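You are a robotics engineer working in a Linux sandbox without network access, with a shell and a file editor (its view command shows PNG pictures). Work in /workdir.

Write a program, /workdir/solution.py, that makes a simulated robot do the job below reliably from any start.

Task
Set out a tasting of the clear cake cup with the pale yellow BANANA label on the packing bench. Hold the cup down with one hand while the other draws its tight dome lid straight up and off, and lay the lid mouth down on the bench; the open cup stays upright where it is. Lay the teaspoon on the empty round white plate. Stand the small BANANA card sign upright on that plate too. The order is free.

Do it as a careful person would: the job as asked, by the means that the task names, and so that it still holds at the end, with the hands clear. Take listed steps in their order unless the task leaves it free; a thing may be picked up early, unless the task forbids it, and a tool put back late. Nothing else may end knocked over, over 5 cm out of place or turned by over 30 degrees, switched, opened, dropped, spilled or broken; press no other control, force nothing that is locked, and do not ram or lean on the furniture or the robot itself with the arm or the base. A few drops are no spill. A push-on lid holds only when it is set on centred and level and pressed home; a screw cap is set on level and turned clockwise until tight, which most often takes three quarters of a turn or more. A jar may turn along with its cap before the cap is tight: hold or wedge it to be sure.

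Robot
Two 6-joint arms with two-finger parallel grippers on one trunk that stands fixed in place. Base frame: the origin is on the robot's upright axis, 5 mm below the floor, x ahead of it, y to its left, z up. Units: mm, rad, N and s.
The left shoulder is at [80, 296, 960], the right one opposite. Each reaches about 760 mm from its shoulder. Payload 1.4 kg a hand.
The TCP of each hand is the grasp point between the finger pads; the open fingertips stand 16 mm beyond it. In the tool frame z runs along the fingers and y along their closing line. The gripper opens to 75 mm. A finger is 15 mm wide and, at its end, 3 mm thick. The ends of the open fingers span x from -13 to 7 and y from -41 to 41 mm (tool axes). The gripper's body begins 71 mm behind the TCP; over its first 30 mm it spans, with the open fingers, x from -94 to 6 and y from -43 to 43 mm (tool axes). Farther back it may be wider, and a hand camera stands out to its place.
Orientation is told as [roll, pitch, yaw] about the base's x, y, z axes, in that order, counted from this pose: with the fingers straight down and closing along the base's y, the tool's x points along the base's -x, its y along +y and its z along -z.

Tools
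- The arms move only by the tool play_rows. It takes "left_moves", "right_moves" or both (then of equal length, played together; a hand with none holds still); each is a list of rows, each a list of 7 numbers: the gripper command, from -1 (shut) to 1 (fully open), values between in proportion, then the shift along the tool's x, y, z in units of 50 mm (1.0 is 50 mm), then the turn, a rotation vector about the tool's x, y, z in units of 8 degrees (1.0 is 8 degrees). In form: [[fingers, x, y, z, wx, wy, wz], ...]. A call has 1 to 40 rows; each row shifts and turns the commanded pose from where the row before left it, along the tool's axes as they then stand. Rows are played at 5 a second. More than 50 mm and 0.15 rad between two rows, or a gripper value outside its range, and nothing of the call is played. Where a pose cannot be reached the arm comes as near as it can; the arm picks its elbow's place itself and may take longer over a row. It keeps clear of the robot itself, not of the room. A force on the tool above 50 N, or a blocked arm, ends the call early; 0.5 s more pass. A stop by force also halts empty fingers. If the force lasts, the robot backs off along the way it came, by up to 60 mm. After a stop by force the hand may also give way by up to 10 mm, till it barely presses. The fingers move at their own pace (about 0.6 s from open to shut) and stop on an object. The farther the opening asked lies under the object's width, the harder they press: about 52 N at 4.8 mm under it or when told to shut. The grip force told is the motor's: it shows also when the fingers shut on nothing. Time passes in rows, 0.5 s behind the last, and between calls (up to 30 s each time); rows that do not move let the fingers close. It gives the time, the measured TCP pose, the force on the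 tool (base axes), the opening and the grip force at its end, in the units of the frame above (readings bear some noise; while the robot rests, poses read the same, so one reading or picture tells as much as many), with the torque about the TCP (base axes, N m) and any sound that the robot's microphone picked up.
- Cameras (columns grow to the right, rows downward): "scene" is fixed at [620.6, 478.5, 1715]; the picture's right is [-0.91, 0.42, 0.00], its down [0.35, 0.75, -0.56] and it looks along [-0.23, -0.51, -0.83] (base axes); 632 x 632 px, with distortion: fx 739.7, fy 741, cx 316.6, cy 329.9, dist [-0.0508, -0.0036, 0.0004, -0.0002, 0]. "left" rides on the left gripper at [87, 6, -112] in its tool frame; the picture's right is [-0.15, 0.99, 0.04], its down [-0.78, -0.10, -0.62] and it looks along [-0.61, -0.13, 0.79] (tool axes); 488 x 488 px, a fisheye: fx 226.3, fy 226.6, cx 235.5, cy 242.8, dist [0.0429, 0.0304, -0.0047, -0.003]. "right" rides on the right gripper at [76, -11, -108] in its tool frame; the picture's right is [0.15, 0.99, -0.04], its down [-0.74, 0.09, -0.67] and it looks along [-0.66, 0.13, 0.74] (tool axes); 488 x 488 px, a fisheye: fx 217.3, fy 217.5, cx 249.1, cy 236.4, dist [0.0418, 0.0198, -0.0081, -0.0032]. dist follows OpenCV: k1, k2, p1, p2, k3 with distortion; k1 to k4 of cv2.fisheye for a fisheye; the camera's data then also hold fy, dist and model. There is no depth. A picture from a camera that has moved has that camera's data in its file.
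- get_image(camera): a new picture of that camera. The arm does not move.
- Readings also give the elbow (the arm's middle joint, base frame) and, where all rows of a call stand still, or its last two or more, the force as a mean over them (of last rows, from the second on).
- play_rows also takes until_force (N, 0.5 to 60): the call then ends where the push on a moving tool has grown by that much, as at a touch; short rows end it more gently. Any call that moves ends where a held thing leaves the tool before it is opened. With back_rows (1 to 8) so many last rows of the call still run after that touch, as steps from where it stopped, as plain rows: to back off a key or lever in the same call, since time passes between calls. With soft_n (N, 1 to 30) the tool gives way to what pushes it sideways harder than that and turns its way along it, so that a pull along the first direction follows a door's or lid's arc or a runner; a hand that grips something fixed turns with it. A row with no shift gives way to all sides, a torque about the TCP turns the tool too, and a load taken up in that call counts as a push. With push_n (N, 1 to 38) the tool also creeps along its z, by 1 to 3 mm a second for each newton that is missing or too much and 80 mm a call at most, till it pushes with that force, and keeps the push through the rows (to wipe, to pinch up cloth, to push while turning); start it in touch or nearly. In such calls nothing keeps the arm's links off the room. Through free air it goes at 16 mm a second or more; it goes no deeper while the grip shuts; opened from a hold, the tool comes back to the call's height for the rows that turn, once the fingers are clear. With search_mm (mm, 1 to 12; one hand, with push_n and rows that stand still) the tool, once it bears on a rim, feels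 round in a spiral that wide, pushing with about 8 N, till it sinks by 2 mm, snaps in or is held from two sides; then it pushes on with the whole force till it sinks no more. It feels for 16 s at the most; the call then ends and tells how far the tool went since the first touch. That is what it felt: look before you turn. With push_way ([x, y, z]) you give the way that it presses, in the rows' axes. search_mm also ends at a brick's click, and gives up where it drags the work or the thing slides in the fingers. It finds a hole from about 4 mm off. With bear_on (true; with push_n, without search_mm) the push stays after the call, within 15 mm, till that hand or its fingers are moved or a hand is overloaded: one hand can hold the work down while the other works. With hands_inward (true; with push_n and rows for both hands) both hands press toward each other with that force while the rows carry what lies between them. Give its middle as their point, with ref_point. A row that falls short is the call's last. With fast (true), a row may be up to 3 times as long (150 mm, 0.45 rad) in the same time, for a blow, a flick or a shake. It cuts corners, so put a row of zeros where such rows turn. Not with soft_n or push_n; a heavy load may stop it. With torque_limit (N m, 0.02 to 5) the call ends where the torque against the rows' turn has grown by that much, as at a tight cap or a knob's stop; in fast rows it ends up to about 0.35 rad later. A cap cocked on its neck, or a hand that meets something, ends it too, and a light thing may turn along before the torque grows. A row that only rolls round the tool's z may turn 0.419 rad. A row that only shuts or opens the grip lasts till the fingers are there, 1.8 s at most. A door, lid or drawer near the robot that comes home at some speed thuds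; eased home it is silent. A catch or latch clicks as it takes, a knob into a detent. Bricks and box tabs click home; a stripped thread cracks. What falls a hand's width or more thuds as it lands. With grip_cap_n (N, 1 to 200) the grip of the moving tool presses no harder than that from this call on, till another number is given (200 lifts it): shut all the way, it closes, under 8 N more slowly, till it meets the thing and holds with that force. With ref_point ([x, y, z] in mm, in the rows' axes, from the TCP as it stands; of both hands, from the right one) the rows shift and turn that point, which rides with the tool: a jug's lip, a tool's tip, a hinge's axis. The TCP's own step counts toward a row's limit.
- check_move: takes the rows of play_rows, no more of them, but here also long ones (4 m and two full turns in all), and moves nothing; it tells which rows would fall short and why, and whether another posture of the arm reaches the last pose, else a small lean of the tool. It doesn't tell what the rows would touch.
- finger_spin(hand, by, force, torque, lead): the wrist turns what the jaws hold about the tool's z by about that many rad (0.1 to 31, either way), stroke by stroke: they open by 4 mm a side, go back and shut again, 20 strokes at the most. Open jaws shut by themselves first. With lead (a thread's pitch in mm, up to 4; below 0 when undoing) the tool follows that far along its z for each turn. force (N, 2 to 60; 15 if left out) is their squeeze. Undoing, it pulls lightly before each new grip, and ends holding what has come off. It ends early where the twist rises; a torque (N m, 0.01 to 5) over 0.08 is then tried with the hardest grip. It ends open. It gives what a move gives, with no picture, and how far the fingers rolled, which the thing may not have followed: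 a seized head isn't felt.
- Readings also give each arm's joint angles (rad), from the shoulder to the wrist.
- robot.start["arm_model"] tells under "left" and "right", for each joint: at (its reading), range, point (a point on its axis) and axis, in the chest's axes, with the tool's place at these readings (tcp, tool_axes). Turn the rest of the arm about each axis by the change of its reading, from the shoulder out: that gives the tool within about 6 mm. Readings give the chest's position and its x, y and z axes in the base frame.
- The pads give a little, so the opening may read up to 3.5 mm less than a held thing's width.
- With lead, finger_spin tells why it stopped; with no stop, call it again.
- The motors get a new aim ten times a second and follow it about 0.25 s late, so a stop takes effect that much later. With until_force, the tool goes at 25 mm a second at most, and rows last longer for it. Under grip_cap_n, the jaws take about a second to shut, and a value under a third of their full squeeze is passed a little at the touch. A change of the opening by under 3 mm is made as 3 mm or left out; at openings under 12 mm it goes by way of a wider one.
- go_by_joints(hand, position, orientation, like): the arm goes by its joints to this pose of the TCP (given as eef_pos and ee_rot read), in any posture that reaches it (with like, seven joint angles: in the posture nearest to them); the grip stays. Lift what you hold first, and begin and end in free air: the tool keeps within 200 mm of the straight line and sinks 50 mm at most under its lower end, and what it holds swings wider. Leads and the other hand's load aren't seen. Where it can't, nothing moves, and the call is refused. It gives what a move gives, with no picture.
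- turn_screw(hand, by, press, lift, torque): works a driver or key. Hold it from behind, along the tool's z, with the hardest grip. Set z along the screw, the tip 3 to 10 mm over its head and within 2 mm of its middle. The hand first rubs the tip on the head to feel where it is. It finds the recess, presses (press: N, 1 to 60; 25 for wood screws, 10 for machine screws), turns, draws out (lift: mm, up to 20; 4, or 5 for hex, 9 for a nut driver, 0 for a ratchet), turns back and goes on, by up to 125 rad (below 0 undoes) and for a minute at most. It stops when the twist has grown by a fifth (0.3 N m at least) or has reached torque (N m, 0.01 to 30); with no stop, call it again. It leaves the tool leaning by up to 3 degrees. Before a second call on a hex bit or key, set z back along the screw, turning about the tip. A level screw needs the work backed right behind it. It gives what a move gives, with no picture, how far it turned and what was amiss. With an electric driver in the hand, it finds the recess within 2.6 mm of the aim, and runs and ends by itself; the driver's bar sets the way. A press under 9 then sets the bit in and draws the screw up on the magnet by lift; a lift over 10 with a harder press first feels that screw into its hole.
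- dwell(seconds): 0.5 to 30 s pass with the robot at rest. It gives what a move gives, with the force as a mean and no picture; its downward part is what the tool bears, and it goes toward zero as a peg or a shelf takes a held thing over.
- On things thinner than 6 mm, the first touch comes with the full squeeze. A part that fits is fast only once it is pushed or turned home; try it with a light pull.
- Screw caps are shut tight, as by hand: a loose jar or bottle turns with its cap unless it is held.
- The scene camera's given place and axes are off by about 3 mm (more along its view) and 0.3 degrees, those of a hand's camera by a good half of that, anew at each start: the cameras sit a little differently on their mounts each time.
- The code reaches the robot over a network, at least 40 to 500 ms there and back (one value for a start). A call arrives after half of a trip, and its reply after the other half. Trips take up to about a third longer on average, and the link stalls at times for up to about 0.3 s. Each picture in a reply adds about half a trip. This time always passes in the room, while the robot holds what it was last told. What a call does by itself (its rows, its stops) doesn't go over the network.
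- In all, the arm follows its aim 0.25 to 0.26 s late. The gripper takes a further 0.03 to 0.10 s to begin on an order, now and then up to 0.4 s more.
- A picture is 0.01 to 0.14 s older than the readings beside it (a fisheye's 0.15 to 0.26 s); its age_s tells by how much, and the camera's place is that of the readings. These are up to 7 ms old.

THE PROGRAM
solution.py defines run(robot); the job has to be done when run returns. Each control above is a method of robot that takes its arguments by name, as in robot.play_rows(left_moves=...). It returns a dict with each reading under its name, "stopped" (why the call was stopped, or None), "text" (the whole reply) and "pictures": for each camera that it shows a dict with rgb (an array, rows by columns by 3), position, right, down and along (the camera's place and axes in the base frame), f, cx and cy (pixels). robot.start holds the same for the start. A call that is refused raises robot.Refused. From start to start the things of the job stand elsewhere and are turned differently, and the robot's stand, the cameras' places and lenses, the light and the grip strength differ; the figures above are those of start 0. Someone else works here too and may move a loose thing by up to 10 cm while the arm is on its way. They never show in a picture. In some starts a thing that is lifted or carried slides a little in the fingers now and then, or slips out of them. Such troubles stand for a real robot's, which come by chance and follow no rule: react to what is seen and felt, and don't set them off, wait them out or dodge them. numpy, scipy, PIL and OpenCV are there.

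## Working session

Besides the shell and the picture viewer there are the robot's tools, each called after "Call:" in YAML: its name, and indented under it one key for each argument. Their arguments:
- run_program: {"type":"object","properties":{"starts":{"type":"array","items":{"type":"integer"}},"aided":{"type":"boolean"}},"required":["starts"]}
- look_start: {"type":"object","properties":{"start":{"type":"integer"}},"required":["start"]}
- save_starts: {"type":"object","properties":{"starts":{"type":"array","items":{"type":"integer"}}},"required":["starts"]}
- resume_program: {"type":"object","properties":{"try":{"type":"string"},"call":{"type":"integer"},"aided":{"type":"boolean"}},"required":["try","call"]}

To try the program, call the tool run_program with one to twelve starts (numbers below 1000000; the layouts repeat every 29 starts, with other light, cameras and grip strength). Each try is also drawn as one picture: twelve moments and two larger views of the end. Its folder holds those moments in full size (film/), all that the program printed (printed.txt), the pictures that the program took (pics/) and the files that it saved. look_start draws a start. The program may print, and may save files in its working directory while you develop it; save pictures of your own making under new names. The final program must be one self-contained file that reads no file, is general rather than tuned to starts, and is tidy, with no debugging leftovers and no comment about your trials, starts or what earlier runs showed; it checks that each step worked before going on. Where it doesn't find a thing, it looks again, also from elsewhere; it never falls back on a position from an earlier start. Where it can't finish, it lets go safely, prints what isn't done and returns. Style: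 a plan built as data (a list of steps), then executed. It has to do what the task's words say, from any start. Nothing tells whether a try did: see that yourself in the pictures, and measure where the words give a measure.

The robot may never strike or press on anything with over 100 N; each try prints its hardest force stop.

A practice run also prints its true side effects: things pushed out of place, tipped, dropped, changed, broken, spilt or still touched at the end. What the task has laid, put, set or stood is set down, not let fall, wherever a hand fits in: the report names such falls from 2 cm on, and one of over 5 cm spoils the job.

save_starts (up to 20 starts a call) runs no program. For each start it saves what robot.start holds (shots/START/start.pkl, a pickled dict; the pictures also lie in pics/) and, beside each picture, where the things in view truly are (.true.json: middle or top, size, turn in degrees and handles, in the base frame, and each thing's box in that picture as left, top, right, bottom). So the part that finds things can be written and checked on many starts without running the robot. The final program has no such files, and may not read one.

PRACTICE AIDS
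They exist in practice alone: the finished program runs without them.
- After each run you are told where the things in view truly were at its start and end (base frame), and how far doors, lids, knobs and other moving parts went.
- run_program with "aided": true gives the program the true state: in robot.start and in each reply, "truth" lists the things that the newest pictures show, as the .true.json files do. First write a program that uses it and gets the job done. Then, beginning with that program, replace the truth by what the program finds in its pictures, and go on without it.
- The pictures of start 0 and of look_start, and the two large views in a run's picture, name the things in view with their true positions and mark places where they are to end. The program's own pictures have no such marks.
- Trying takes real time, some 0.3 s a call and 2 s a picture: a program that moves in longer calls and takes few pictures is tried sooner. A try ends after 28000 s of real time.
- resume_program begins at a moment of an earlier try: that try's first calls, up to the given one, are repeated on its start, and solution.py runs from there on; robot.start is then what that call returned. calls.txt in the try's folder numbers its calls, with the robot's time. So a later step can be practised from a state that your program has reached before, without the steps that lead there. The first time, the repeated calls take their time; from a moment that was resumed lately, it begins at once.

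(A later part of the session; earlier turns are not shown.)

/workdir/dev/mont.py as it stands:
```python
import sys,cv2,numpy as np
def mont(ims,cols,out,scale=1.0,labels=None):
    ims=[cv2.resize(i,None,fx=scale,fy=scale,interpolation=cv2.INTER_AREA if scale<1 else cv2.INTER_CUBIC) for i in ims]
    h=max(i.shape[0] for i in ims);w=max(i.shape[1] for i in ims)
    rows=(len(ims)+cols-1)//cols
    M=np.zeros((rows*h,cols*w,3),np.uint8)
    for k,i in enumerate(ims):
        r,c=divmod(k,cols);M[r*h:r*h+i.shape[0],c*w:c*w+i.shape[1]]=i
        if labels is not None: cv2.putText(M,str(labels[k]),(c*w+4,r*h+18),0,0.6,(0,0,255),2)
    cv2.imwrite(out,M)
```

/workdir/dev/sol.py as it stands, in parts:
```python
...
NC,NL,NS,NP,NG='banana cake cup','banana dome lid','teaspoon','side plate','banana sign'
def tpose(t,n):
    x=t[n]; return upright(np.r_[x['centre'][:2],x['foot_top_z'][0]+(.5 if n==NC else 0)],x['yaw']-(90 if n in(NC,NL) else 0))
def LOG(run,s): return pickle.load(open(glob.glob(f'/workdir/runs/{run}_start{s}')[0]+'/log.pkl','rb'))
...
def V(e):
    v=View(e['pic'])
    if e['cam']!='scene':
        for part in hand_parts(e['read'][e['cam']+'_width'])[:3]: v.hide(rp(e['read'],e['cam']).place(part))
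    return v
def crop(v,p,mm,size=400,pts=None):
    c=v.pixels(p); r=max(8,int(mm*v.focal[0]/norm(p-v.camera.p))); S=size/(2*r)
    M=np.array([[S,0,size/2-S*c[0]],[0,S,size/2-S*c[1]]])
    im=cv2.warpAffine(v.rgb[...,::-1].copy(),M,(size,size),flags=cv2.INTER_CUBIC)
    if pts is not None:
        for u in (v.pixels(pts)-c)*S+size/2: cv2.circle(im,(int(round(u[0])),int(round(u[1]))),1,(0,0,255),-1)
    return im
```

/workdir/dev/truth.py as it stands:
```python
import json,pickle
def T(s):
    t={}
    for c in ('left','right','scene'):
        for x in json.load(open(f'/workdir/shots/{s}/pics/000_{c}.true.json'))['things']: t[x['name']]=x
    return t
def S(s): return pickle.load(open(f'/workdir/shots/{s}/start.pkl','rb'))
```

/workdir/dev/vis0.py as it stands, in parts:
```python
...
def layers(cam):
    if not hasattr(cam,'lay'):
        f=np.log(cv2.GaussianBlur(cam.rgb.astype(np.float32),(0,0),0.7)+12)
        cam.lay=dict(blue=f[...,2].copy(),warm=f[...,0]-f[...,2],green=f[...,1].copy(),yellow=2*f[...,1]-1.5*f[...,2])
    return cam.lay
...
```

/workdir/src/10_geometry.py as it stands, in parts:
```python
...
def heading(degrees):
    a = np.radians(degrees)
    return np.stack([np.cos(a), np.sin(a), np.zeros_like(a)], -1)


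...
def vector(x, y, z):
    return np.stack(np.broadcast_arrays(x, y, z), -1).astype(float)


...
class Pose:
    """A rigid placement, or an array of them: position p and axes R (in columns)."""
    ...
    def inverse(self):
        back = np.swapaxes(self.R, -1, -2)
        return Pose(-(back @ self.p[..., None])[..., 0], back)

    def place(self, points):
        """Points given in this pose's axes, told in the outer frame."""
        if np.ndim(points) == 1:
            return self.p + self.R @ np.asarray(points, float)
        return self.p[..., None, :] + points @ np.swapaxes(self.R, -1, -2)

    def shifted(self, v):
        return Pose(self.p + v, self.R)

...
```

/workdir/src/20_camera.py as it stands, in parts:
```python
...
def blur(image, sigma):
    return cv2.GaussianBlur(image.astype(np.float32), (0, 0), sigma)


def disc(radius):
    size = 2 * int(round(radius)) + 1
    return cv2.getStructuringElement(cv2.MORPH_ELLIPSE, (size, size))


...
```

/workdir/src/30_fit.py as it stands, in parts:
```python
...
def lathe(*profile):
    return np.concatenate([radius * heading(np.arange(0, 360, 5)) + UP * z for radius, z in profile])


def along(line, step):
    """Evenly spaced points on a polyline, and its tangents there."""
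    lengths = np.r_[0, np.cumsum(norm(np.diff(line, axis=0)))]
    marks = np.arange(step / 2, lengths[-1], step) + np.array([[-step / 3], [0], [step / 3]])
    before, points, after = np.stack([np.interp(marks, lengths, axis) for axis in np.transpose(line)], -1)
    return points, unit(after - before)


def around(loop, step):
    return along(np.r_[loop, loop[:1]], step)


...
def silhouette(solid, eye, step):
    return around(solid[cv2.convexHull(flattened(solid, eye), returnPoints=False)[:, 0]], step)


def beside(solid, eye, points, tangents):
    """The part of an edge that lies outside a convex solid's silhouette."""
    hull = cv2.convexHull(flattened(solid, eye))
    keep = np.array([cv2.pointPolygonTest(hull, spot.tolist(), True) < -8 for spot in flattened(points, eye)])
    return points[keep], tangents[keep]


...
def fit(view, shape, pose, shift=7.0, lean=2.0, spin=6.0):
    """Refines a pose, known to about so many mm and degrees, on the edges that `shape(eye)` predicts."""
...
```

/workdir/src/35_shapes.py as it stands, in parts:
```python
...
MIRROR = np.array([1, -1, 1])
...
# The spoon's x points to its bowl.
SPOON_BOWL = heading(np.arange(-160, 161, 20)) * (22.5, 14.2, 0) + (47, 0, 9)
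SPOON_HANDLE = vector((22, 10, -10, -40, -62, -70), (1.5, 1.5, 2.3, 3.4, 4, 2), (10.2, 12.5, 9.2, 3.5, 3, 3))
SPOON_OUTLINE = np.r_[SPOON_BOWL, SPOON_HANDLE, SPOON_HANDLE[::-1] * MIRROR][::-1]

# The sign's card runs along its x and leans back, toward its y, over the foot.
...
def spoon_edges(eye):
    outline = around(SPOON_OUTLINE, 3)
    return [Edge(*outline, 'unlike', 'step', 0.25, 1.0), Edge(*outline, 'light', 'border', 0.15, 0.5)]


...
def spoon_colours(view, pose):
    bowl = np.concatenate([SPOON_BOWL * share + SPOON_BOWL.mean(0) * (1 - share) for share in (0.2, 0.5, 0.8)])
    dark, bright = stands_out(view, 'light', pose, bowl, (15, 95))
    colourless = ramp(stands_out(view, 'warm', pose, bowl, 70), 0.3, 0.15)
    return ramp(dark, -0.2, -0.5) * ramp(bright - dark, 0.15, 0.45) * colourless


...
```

Call:
run_program:
  starts: [0,1,9]
  aided: true

```text
start 0: the program ran to its end; ended at 92 s after 92 calls; force stops 0; side effects: none; picture: runs/013_start0/film.png
truly, at the start (base frame, mm): banana cake cup middle [512.0, 226.0, 933.0], turned -97.0 degrees; teaspoon middle [501.0, 105.0, 912.0], turned 168.0 degrees; side plate middle [521.0, -50.0, 915.0], turned 94.0 degrees; banana sign middle [604.0, -238.0, 929.0], turned 22.0 degrees; small banana cake middle [512.0, 226.0, 939.0], turned -69.0 degrees; banana dome lid middle [512.0, 226.0, 979.0], turned -97.0 degrees; left bench cupboard door middle [390.0, 166.0, 515.0], turned to 0.0 degrees (shut 0.0, open 108.0); right bench cupboard door middle [436.0, -398.0, 515.0], turned to 0.0 degrees (shut 0.0, open 108.0); spare silk sunflower middle [746.0, -275.0, 955.0], turned 95.0 degrees; bud pot middle [743.0, -276.0, 931.0], turned 95.0 degrees
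truly, at the end (base frame, mm): banana cake cup middle [512.0, 226.0, 933.0], turned -97.0 degrees; teaspoon middle [527.0, -14.0, 920.0], turned 178.0 degrees; side plate middle [522.0, -50.0, 915.0], turned 93.0 degrees; banana sign middle [523.0, -68.0, 935.0], turned -2.0 degrees; banana dome lid middle [512.0, 226.0, 979.0], turned -97.0 degrees; small banana cake middle [512.0, 226.0, 939.0], turned -69.0 degrees; spare silk sunflower middle [746.0, -275.0, 955.0], turned 95.0 degrees; microwave door middle [778.0, 320.0, 1046.0], turned to 0.0 degrees (shut 0.0, open 100.0); bud pot middle [743.0, -276.0, 931.0], turned 95.0 degrees
truly, parts that move: left bench cupboard door turns from 0 (shut) to 108 (open) degrees: 0 at the start, 0 to 0 on the way, 0 at the end; right bench cupboard door turns from 0 (shut) to 108 (open) degrees: 0 at the start, 0 to 0 on the way, 0 at the end; microwave door turns from 0 (shut) to 100 (open) degrees: 0 at the start, 0 to 0 on the way, 0 at the end; microwave timer dial turns from 0 (shut) to 300 (open) degrees: 0 at the start, 0 to 0 on the way, 0 at the end; microwave power dial turns from 0 (shut) to 180 (open) degrees: 180 at the start, 180 to 180 on the way, 180 at the end

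start 1: the program ran to its end; ended at 78 s after 70 calls; force stops 0; side effects: none; picture: runs/013_start1/film.png
truly, at the start (base frame, mm): banana cake cup middle [551.0, 293.0, 933.0], turned -76.0 degrees; teaspoon middle [458.0, 120.0, 912.0], turned 176.0 degrees; side plate middle [537.0, -34.0, 915.0], turned 12.0 degrees; banana sign middle [515.0, -254.0, 929.0], turned -121.0 degrees; small banana cake middle [551.0, 293.0, 939.0], turned -48.0 degrees; banana dome lid middle [551.0, 293.0, 979.0], turned -76.0 degrees; left bench cupboard door middle [419.0, 227.0, 515.0], turned to 0.0 degrees (shut 0.0, open 108.0); right bench cupboard door middle [472.0, -337.0, 515.0], turned to 0.0 degrees (shut 0.0, open 108.0); glass of glaze middle [696.0, 115.0, 947.0], turned 135.0 degrees
truly, at the end (base frame, mm): banana cake cup middle [551.0, 293.0, 933.0], turned -76.0 degrees; teaspoon middle [458.0, 120.0, 912.0], turned 176.0 degrees; side plate middle [537.0, -34.0, 915.0], turned 12.0 degrees; banana sign middle [566.0, -42.0, 935.0], turned -131.0 degrees; banana dome lid middle [551.0, 293.0, 979.0], turned -76.0 degrees; small banana cake middle [551.0, 293.0, 939.0], turned -48.0 degrees; glass of glaze middle [696.0, 115.0, 947.0], turned 135.0 degrees; microwave door middle [804.0, 386.0, 1046.0], turned to 0.0 degrees (shut 0.0, open 100.0); spare silk sunflower middle [780.0, -210.0, 955.0], turned 95.0 degrees
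truly, parts that move: left bench cupboard door turns from 0 (shut) to 108 (open) degrees: 0 at the start, 0 to 0 on the way, 0 at the end; right bench cupboard door turns from 0 (shut) to 108 (open) degrees: 0 at the start, 0 to 0 on the way, 0 at the end; microwave door turns from 0 (shut) to 100 (open) degrees: 0 at the start, 0 to 0 on the way, 0 at the end; microwave timer dial turns from 0 (shut) to 300 (open) degrees: 0 at the start, 0 to 0 on the way, 0 at the end; microwave power dial turns from 0 (shut) to 180 (open) degrees: 180 at the start, 180 to 180 on the way, 180 at the end

start 9: the program ran to its end; ended at 93 s after 94 calls; force stops 0; side effects: none; picture: runs/013_start9/film.png
truly, at the start (base frame, mm): banana cake cup middle [628.0, 318.0, 927.0], turned -91.0 degrees; teaspoon middle [597.0, 178.0, 906.0], turned 19.0 degrees; side plate middle [547.0, -65.0, 909.0], turned 74.0 degrees; banana sign middle [514.0, -249.0, 924.0], turned -85.0 degrees; small banana cake middle [628.0, 318.0, 933.0], turned -63.0 degrees; banana dome lid middle [628.0, 318.0, 974.0], turned -91.0 degrees; right bench cupboard door middle [502.0, -308.0, 509.0], turned to 0.0 degrees (shut 0.0, open 108.0); left bench cupboard door middle [503.0, 259.0, 509.0], turned to 0.0 degrees (shut 0.0, open 108.0); carrot cake cup middle [772.0, -457.0, 927.0], turned -33.0 degrees; small carrot cake middle [772.0, -457.0, 933.0], turned -106.0 degrees; glass of glaze middle [773.0, 142.0, 942.0], turned 88.0 degrees; carrot dome lid middle [772.0, -457.0, 974.0], turned -33.0 degrees; spare silk sunflower middle [821.0, -211.0, 950.0], turned 90.0 degrees; bud pot middle [818.0, -211.0, 925.0], turned 90.0 degrees
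truly, at the end (base frame, mm): banana cake cup middle [628.0, 318.0, 927.0], turned -91.0 degrees; teaspoon middle [516.0, -82.0, 914.0], turned -55.0 degrees; side plate middle [547.0, -65.0, 909.0], turned 74.0 degrees; banana sign middle [573.0, -57.0, 930.0], turned 143.0 degrees; banana dome lid middle [628.0, 318.0, 974.0], turned -91.0 degrees; small banana cake middle [628.0, 318.0, 933.0], turned -63.0 degrees; carrot dome lid middle [772.0, -457.0, 974.0], turned -33.0 degrees
truly, parts that move: right bench cupboard door turns from 0 (shut) to 108 (open) degrees: 0 at the start, 0 to 0 on the way, 0 at the end; left bench cupboard door turns from 0 (shut) to 108 (open) degrees: 0 at the start, 0 to 0 on the way, 0 at the end; microwave timer dial turns from 0 (shut) to 300 (open) degrees: 0 at the start, 0 to 0 on the way, 0 at the end; microwave power dial turns from 0 (shut) to 180 (open) degrees: 180 at the start, 180 to 180 on the way, 180 at the end; microwave door turns from 0 (shut) to 100 (open) degrees: 0 at the start, 0 to 0 on the way, 0 at the end
```

```bash
cd /workdir; for s in 0 1 9; do echo "== $s"; cat runs/013_start$s/dbg.txt; done; cat > dev/pics.py <<'E'
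exec(open('/workdir/dev/sol.py').read())
# pics.py run starts tagsubstr [slice] [scale] [cols]
run,starts,tag=sys.argv[1:4]; sl=eval('np.s_['+(sys.argv[4] if len(sys.argv)>4 else ':')+']'); sc=float(sys.argv[5]) if len(sys.argv)>5 else .7
ims=[];lab=[]
for s in starts.split(','):
    for e in [e for e in LOG(run,s) if tag in e['tag']][sl]:
        ims.append(cv2.resize(e['pic']['rgb'][...,::-1],(488,488),interpolation=cv2.INTER_AREA)); lab.append(f"{s} {e['n']} {e['tag']}")
mont(ims,int(sys.argv[6]) if len(sys.argv)>6 else 5,'/workdir/dev/z.png',sc,lab)
E
python3 dev/pics.py 013 0,1 spoon
```

```text
== 0
teaspoon left cost 24 teaspoon [501.0, 105.0, 912.0] y168.0 t0
  touch [ 0.2 -2.6 -3.7 -2.5 -2.  -0.3  0. ] [-1.1 -0.3 -1.2]
  w 5.3 teaspoon [500.0, 112.0, 926.0] y171.0 t23
  touch [-4.9 -1.9 -3.  -3.3 -0.6 -1.2] [ 2.4 -1.2 -0.4]
  before [527.0, -9.0, 923.0] 21 after teaspoon [527.0, -14.0, 920.0] y178.0 t13 miss [-1.6 -7.3 -8. ] 8.0
sign right cost 15 sign [604.0, -238.0, 929.0] y22.0 t0
  w 2.1 sign [605.0, -237.0, 956.0] y22.0 t1
  touch [-3.2 -1.2 -1.9 -4.3 -3.7  0.   0.1] [ 0.8  0.7 -0.7]
  before [523.0, -69.0, 936.0] 1 after sign [523.0, -68.0, 935.0] y-2.0 t0 miss [ 2.  2. -3.] -2.0
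== 1
teaspoon left cost 7 teaspoon [458.0, 120.0, 912.0] y176.0 t0
  setback the teaspoon is not where it was
teaspoon left cost 7 teaspoon [458.0, 120.0, 912.0] y176.0 t0
  setback the teaspoon is not where it was
teaspoon left cost 7 teaspoon [458.0, 120.0, 912.0] y176.0 t0
  setback the teaspoon is not where it was
sign right cost 8 sign [515.0, -254.0, 929.0] y-121.0 t0
  w 1.9 sign [516.0, -255.0, 957.0] y-121.0 t11
  touch [-2.3 -4.1 -2.8 -4.7 -1.6 -4.6 -2.6 -1.8 -0.6 -0.4] [  2.3  -0.  -10.9]
  before [566.0, -42.0, 935.0] 1 after sign [566.0, -42.0, 935.0] y-131.0 t0 miss [13.7  4.9 -3. ] -1.0
== 9
teaspoon left cost 8 teaspoon [597.0, 178.0, 906.0] y19.0 t0
  touch [-1.8 -6.9 -0.5  0. ] [ 0.5 -0.2  0.9]
  w 6.2 teaspoon [595.0, 177.0, 927.0] y21.0 t4
  touch [-8.1 -2.5 -0.5 -0.4] [ 2.9 -3.   3.8]
  before [512.0, -94.0, 920.0] 4 after teaspoon [516.0, -82.0, 914.0] y-55.0 t13 miss [ 7.1  5.  -7. ] 5.0
sign right cost 55 sign [514.0, -249.0, 924.0] y-85.0 t0
  w 1.9 sign [517.0, -250.0, 961.0] y-96.0 t19
  touch [-3.5 -2.8 -2.5 -2.4 -4.1  0.2  0.3] [ 1.9  0.8 -1.5]
  before [572.0, -58.0, 931.0] 2 after sign [573.0, -57.0, 930.0] y143.0 t0 miss [ 9.  -2.6 -3. ] 3.0
```

View /workdir/dev/z.png

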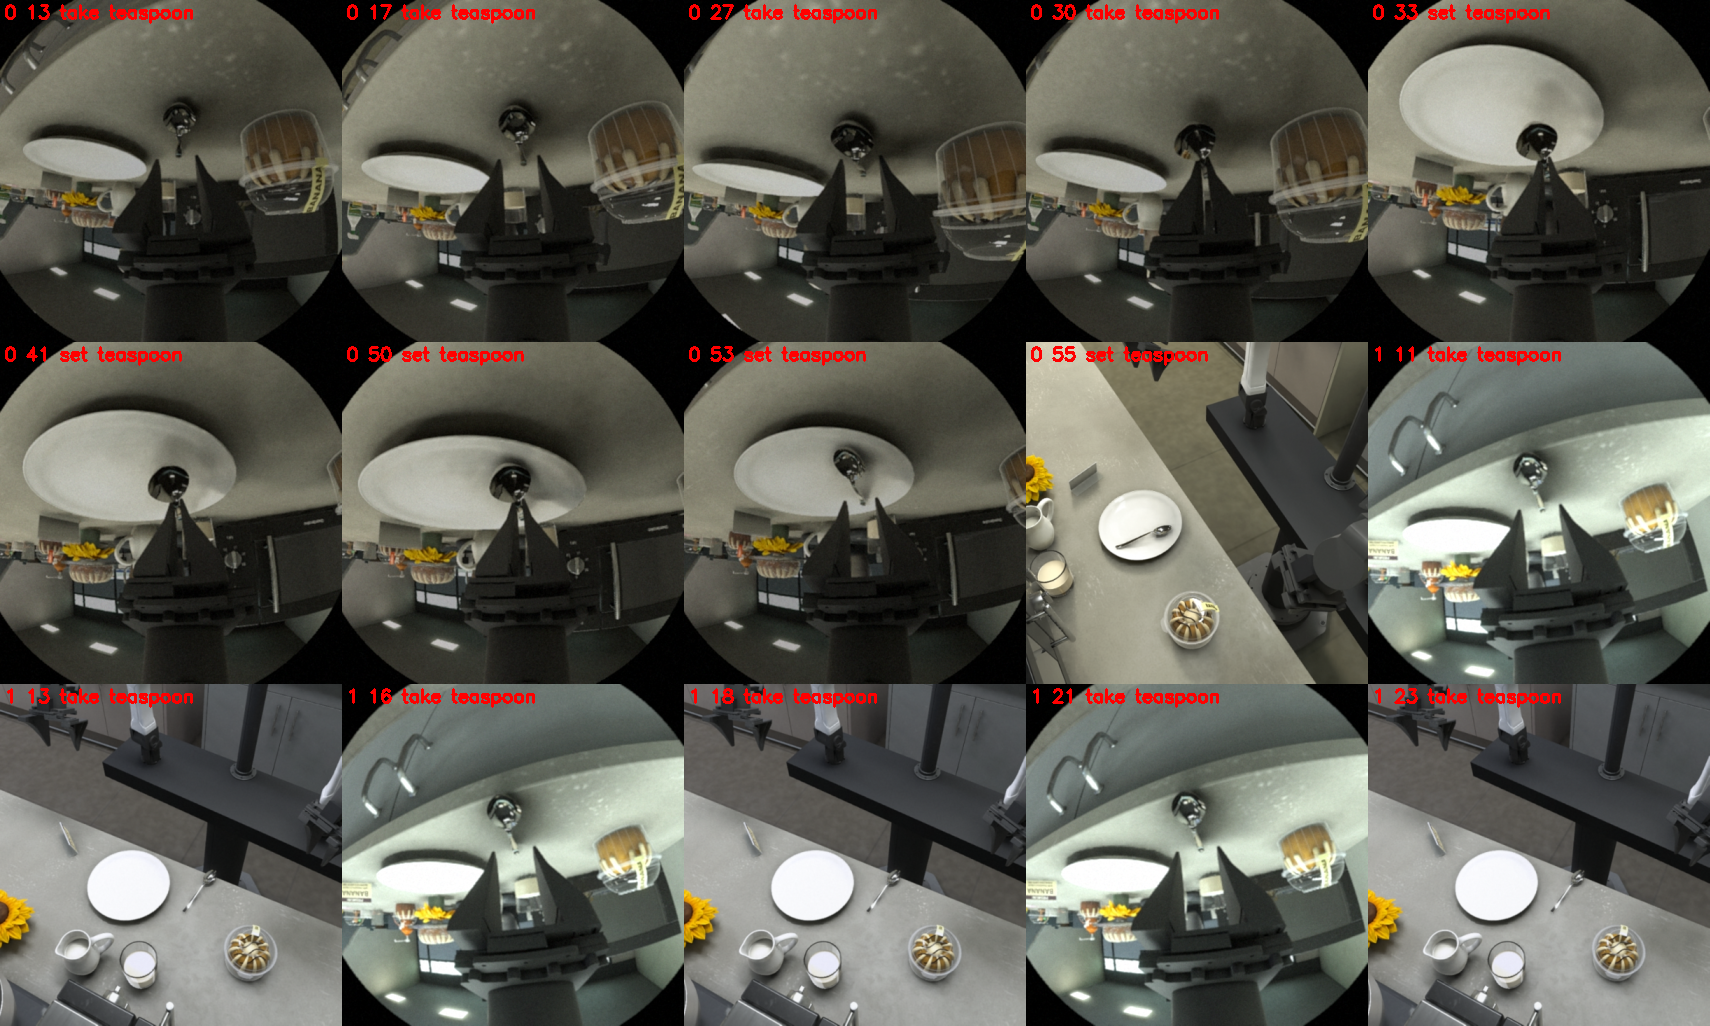

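```bash
cd /workdir; python3 - <<'E'
p='src/35_shapes.py'; s=open(p).read()
s=s.replace("""SPOON_BOWL = heading(np.arange(-160, 161, 20)) * (22.5, 14.2, 0) + (47, 0, 9)
SPOON_HANDLE = vector((22, 10, -10, -40, -62, -70), (1.5, 1.5, 2.3, 3.4, 4, 2), (10.2, 12.5, 9.2, 3.5, 3, 3))
SPOON_OUTLINE = np.r_[SPOON_BOWL, SPOON_HANDLE, SPOON_HANDLE[::-1] * MIRROR][::-1]
""","""SPOON_BOWL = lathe((1, 9.5), (0.97, 7.5), (0.8, 3.5), (0.4, 0.5)) * (22.5, 14.2, 1) + (47, 0, 0)
SPOON_SIDE = vector((22, 10, -10, -40, -62, -70), (1.5, 1.5, 2.3, 3.4, 4, 2), (10.2, 12.5, 9.2, 3.5, 3, 3))
SPOON_HANDLE = np.r_[SPOON_SIDE * MIRROR, SPOON_SIDE[::-1]]
SPOON_OUTLINE = np.r_[SPOON_HANDLE, heading(np.arange(160, -161, -20)) * (22.5, 14.2, 0) + (47, 0, 9)]
""")
s=s.replace("""    outline = around(SPOON_OUTLINE, 3)
    return""","""    outline = np.concatenate([silhouette(SPOON_BOWL, eye, 2.2), beside(SPOON_BOWL, eye, *along(SPOON_HANDLE, 3.5))], 1)
    return""")
s=s.replace("""    bowl = np.concatenate([SPOON_BOWL * share + SPOON_BOWL.mean(0) * (1 - share) for share in (0.2, 0.5, 0.8)])
""","""    bowl = lathe((0.2, 8), (0.5, 8), (0.8, 8)) * (22.5, 14.2, 1) + (47, 0, 0)
""")
open(p,'w').write(s)
E
cat > dev/g3.py <<'E'
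exec(open('/workdir/dev/sol.py').read())
ims=[];lab=[]
L=[(s,e) for s in (0,1,9) for e in [e for e in LOG('013',s) if e['tag']=='take teaspoon' and e['cam']!='scene'][:2]]+[(s,[e for e in LOG('013',s) if e['tag']=='set teaspoon' and e['cam']!='scene'][-1]) for s in (0,9)]+[(s,e) for s in range(12) for e in LOG('010',s) if e['tag']==NS]
for s,e in L:
    v=V(e); T=tpose(e['truth'],NS); f=fit(v,spoon_edges,T,6); p=f.pose
    q=[fit(v,spoon_edges,T.shifted(o),6).quality for o in 15*heading(np.arange(0,360,60))]
    q0=max(fit(v,spoon_edges,T@Pose((x,y,0)),6).quality for x in (-15,15) for y in (-70,70))
    print(s,'%.2f'%f.quality,(f.parts*100).round(),'%.2f off %.2f'%(max(q),q0),p.p-T.p,'%.0f'%p.tilt)
    ims.append(crop(v,p.place((0,0,5)),70,300,p.place(spoon_edges(p.inverse().place(v.camera.p))[0].points))); lab.append('%d %.2f'%(s,f.quality))
mont(ims,7,'/workdir/dev/z.png',.9,lab)
E
python3 dev/g3.py
```

```text
0 0.27 [31. 20.] 0.28 off 0.17 [-8.   5.3  2.4] 2
0 0.34 [37. 28.] 0.29 off 0.20 [ 1.7  4.6 -0.7] 3
1 0.19 [18. 22.] 0.21 off 0.12 [ 2.4 -0.2 -2.2] 1
1 0.18 [15. 25.] 0.19 off 0.14 [ 0.9  0.4 -4.2] 2
9 0.34 [31. 41.] 0.35 off 0.12 [-0.8 -0.3 -7.2] 2
9 0.30 [22. 44.] 0.29 off 0.16 [-3.5 -0.5 -3. ] 3
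0 0.19 [17. 22.] 0.25 off 0.11 [8.1 0.6 4.4] 4
9 0.38 [43. 28.] 0.36 off 0.08 [2.9 4.  2.1] 7
0 0.31 [32. 28.] 0.30 off 0.13 [-0.8  3.   2.7] 3
1 0.22 [26. 14.] 0.21 off 0.08 [ 0.1 -0.3 -3.5] 2
2 0.31 [31. 32.] 0.33 off 0.12 [ 9.1 -3.6  2.6] 2
3 0.29 [25. 38.] 0.31 off 0.06 [ 8.1 -4.9 -0.8] 1
4 0.23 [16. 38.] 0.24 off 0.07 [ 0.  -3.5 -7. ] 4
5 0.32 [31. 34.] 0.31 off 0.10 [ 0.2 -4.1  6. ] 1
6 0.39 [38. 41.] 0.40 off 0.09 [-8.2  3.5 -3.1] 6
7 0.28 [31. 22.] 0.28 off 0.09 [ 3.   2.3 -0.3] 2
8 0.48 [49. 44.] 0.48 off 0.03 [ 2.7 -9.5  7.5] 3
9 0.33 [28. 43.] 0.34 off 0.12 [-2.7  0.3 -1.7] 2
10 0.46 [51. 37.] 0.47 off 0.18 [-2.5 -0.4  4. ] 2
11 0.17 [20. 28.] 0.26 off 0.08 [-1.2 -1.5 -1.2] 1
```

View /workdir/dev/z.png

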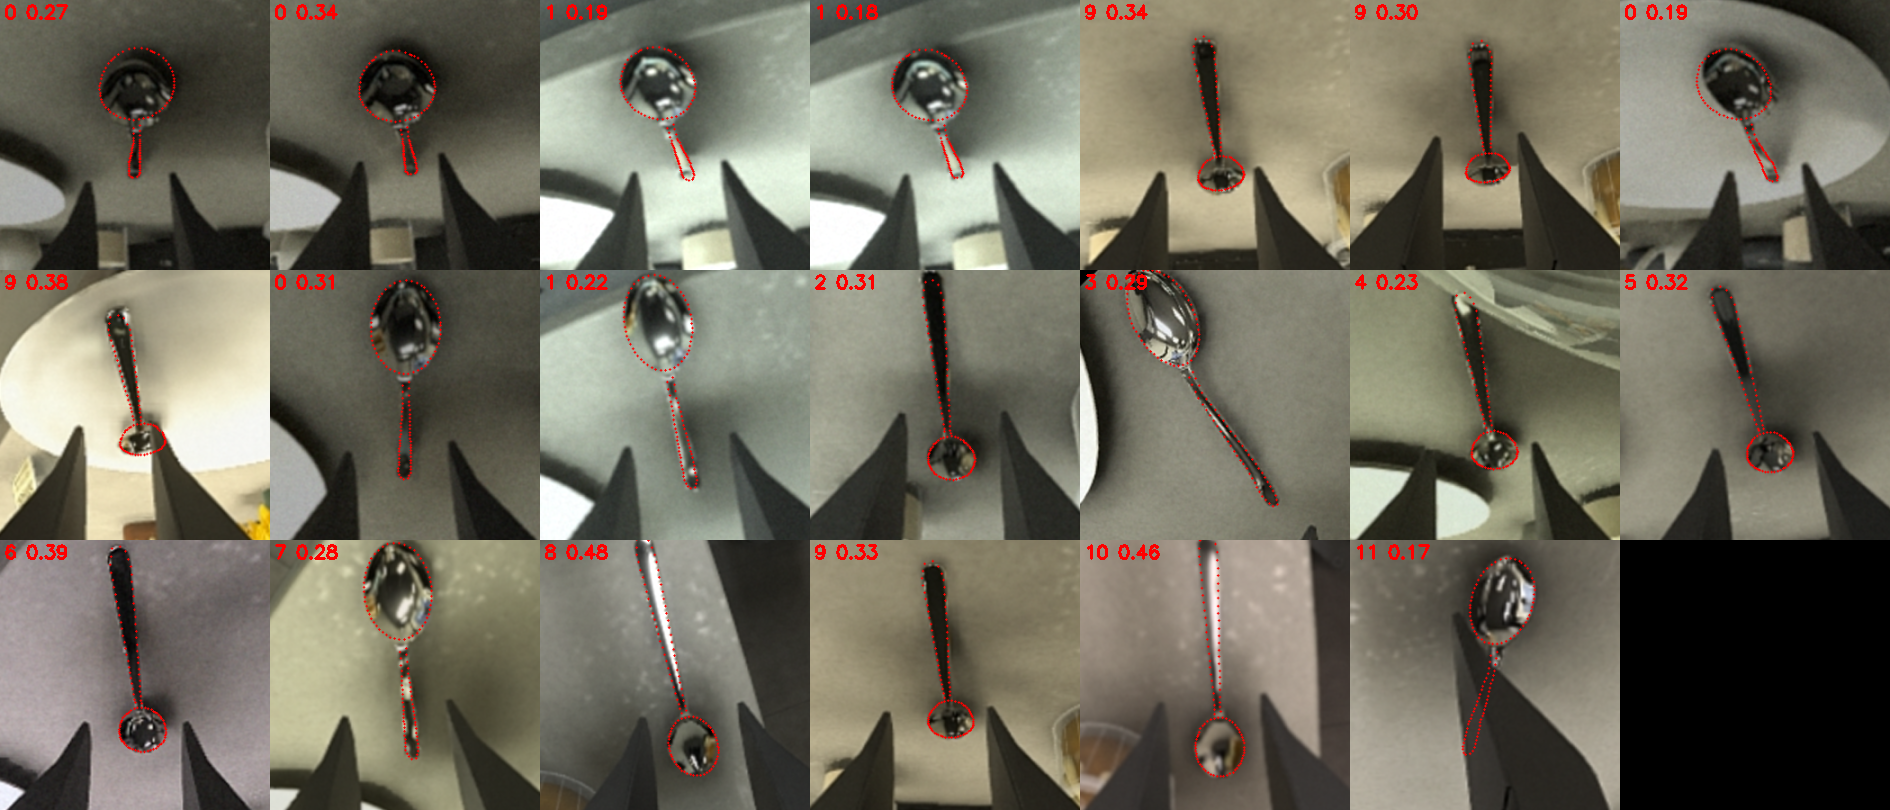

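```bash
cd /workdir; cat > dev/g4.py <<'E'
exec(open('/workdir/dev/sol.py').read())
L=[(s,e) for s in (0,1,9) for e in [e for e in LOG('013',s) if e['tag']=='take teaspoon' and e['cam']!='scene'][:2]]+[(s,[e for e in LOG('013',s) if e['tag']=='set teaspoon' and e['cam']!='scene'][-1]) for s in (0,9)]+[(s,e) for s in range(12) for e in LOG('010',s) if e['tag']==NS]
L2=[(s,e) for s in range(12) for e in LOG('010',s)[:2]]
def busy(v,g,c):
    l=blur(v.layers['light'],.6)
    d=np.tanh((cv2.morphologyEx(l,cv2.MORPH_GRADIENT,disc(1))/g)**2)
    return cv2.erode(cv2.dilate(d,disc(c)),disc(c+1))
np.set_printoptions(precision=0)
for LL in (L,L2):
  Vs=[(V(e),tpose(e['truth'],NS)) for s,e in LL]
  for g,c in ((0,0),(.12,3),(.2,3),(.2,5),(.3,4)):
    q=[];q0=[]
    for v,T in Vs:
        if g: v.layers['unlike']=busy(v,g,c)
        q.append(fit(v,spoon_edges,T,6).quality)
        q0.append(max(fit(v,spoon_edges,T@Pose((x,y,0)),6).quality for x in (-15,15) for y in (-70,70)))
    print(g,c,np.sort(q)*100,np.sort(q0)[-6:]*100)
  ims=[]
  for v,T in Vs[:14]:
    v.rgb=np.repeat((busy(v,.2,3)*255).astype(np.uint8)[...,None],3,-1); ims.append(crop(v,T.place((0,0,5)),90,200))
  mont(ims,7,'/workdir/dev/z%d.png'%len(LL))
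cv2.imwrite('/workdir/dev/z.png',np.vstack([cv2.imread('/workdir/dev/z%d.png'%len(LL)) for LL in (L,L2)]))
E
python3 dev/g4.py
```

```text
0 0 [17. 18. 19. 19. 22. 23. 27. 28. 29. 30. 31. 31. 32. 33. 34. 34. 38. 39. 46. 48.] [13. 14. 16. 17. 18. 20.]
0.12 3 [19. 28. 28. 29. 29. 29. 30. 30. 31. 32. 32. 32. 32. 32. 32. 32. 34. 36. 38. 41.] [16. 17. 19. 21. 22. 28.]
0.2 3 [24. 29. 31. 33. 33. 34. 35. 36. 37. 37. 38. 38. 39. 39. 39. 40. 43. 45. 47. 49.] [17. 19. 21. 23. 24. 26.]
0.2 5 [25. 29. 33. 33. 34. 34. 36. 36. 36. 37. 37. 39. 39. 39. 40. 40. 41. 41. 46. 47.] [16. 16. 16. 22. 22. 25.]
0.3 4 [26. 27. 28. 32. 34. 36. 38. 38. 40. 41. 42. 42. 44. 45. 46. 47. 47. 50. 51. 52.] [17. 19. 21. 21. 23. 25.]
0 0 [18. 20. 23. 27. 27. 31. 32. 32. 33. 33. 35. 37. 38. 41. 42. 43. 44. 45. 47. 49. 50. 52. 53. 56.] [23. 36. 39. 43. 48. 56.]
0.12 3 [12. 16. 22. 23. 27. 28. 28. 29. 31. 32. 33. 33. 34. 35. 35. 35. 39. 39. 39. 41. 42. 43. 44. 46.] [24. 28. 30. 34. 40. 41.]
0.2 3 [12. 15. 23. 25. 27. 31. 35. 35. 36. 38. 38. 39. 39. 40. 40. 43. 45. 47. 49. 49. 50. 51. 53. 55.] [22. 22. 37. 39. 42. 45.]
0.2 5 [16. 16. 20. 22. 24. 25. 34. 34. 36. 36. 37. 37. 39. 39. 40. 41. 42. 43. 43. 44. 44. 45. 48. 50.] [19. 20. 34. 36. 40. 49.]
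0.3 4 [16. 18. 20. 23. 23. 25. 32. 34. 34. 36. 37. 39. 39. 39. 40. 44. 45. 45. 46. 49. 52. 53. 56. 58.] [22. 34. 38. 39. 43. 58.]
```

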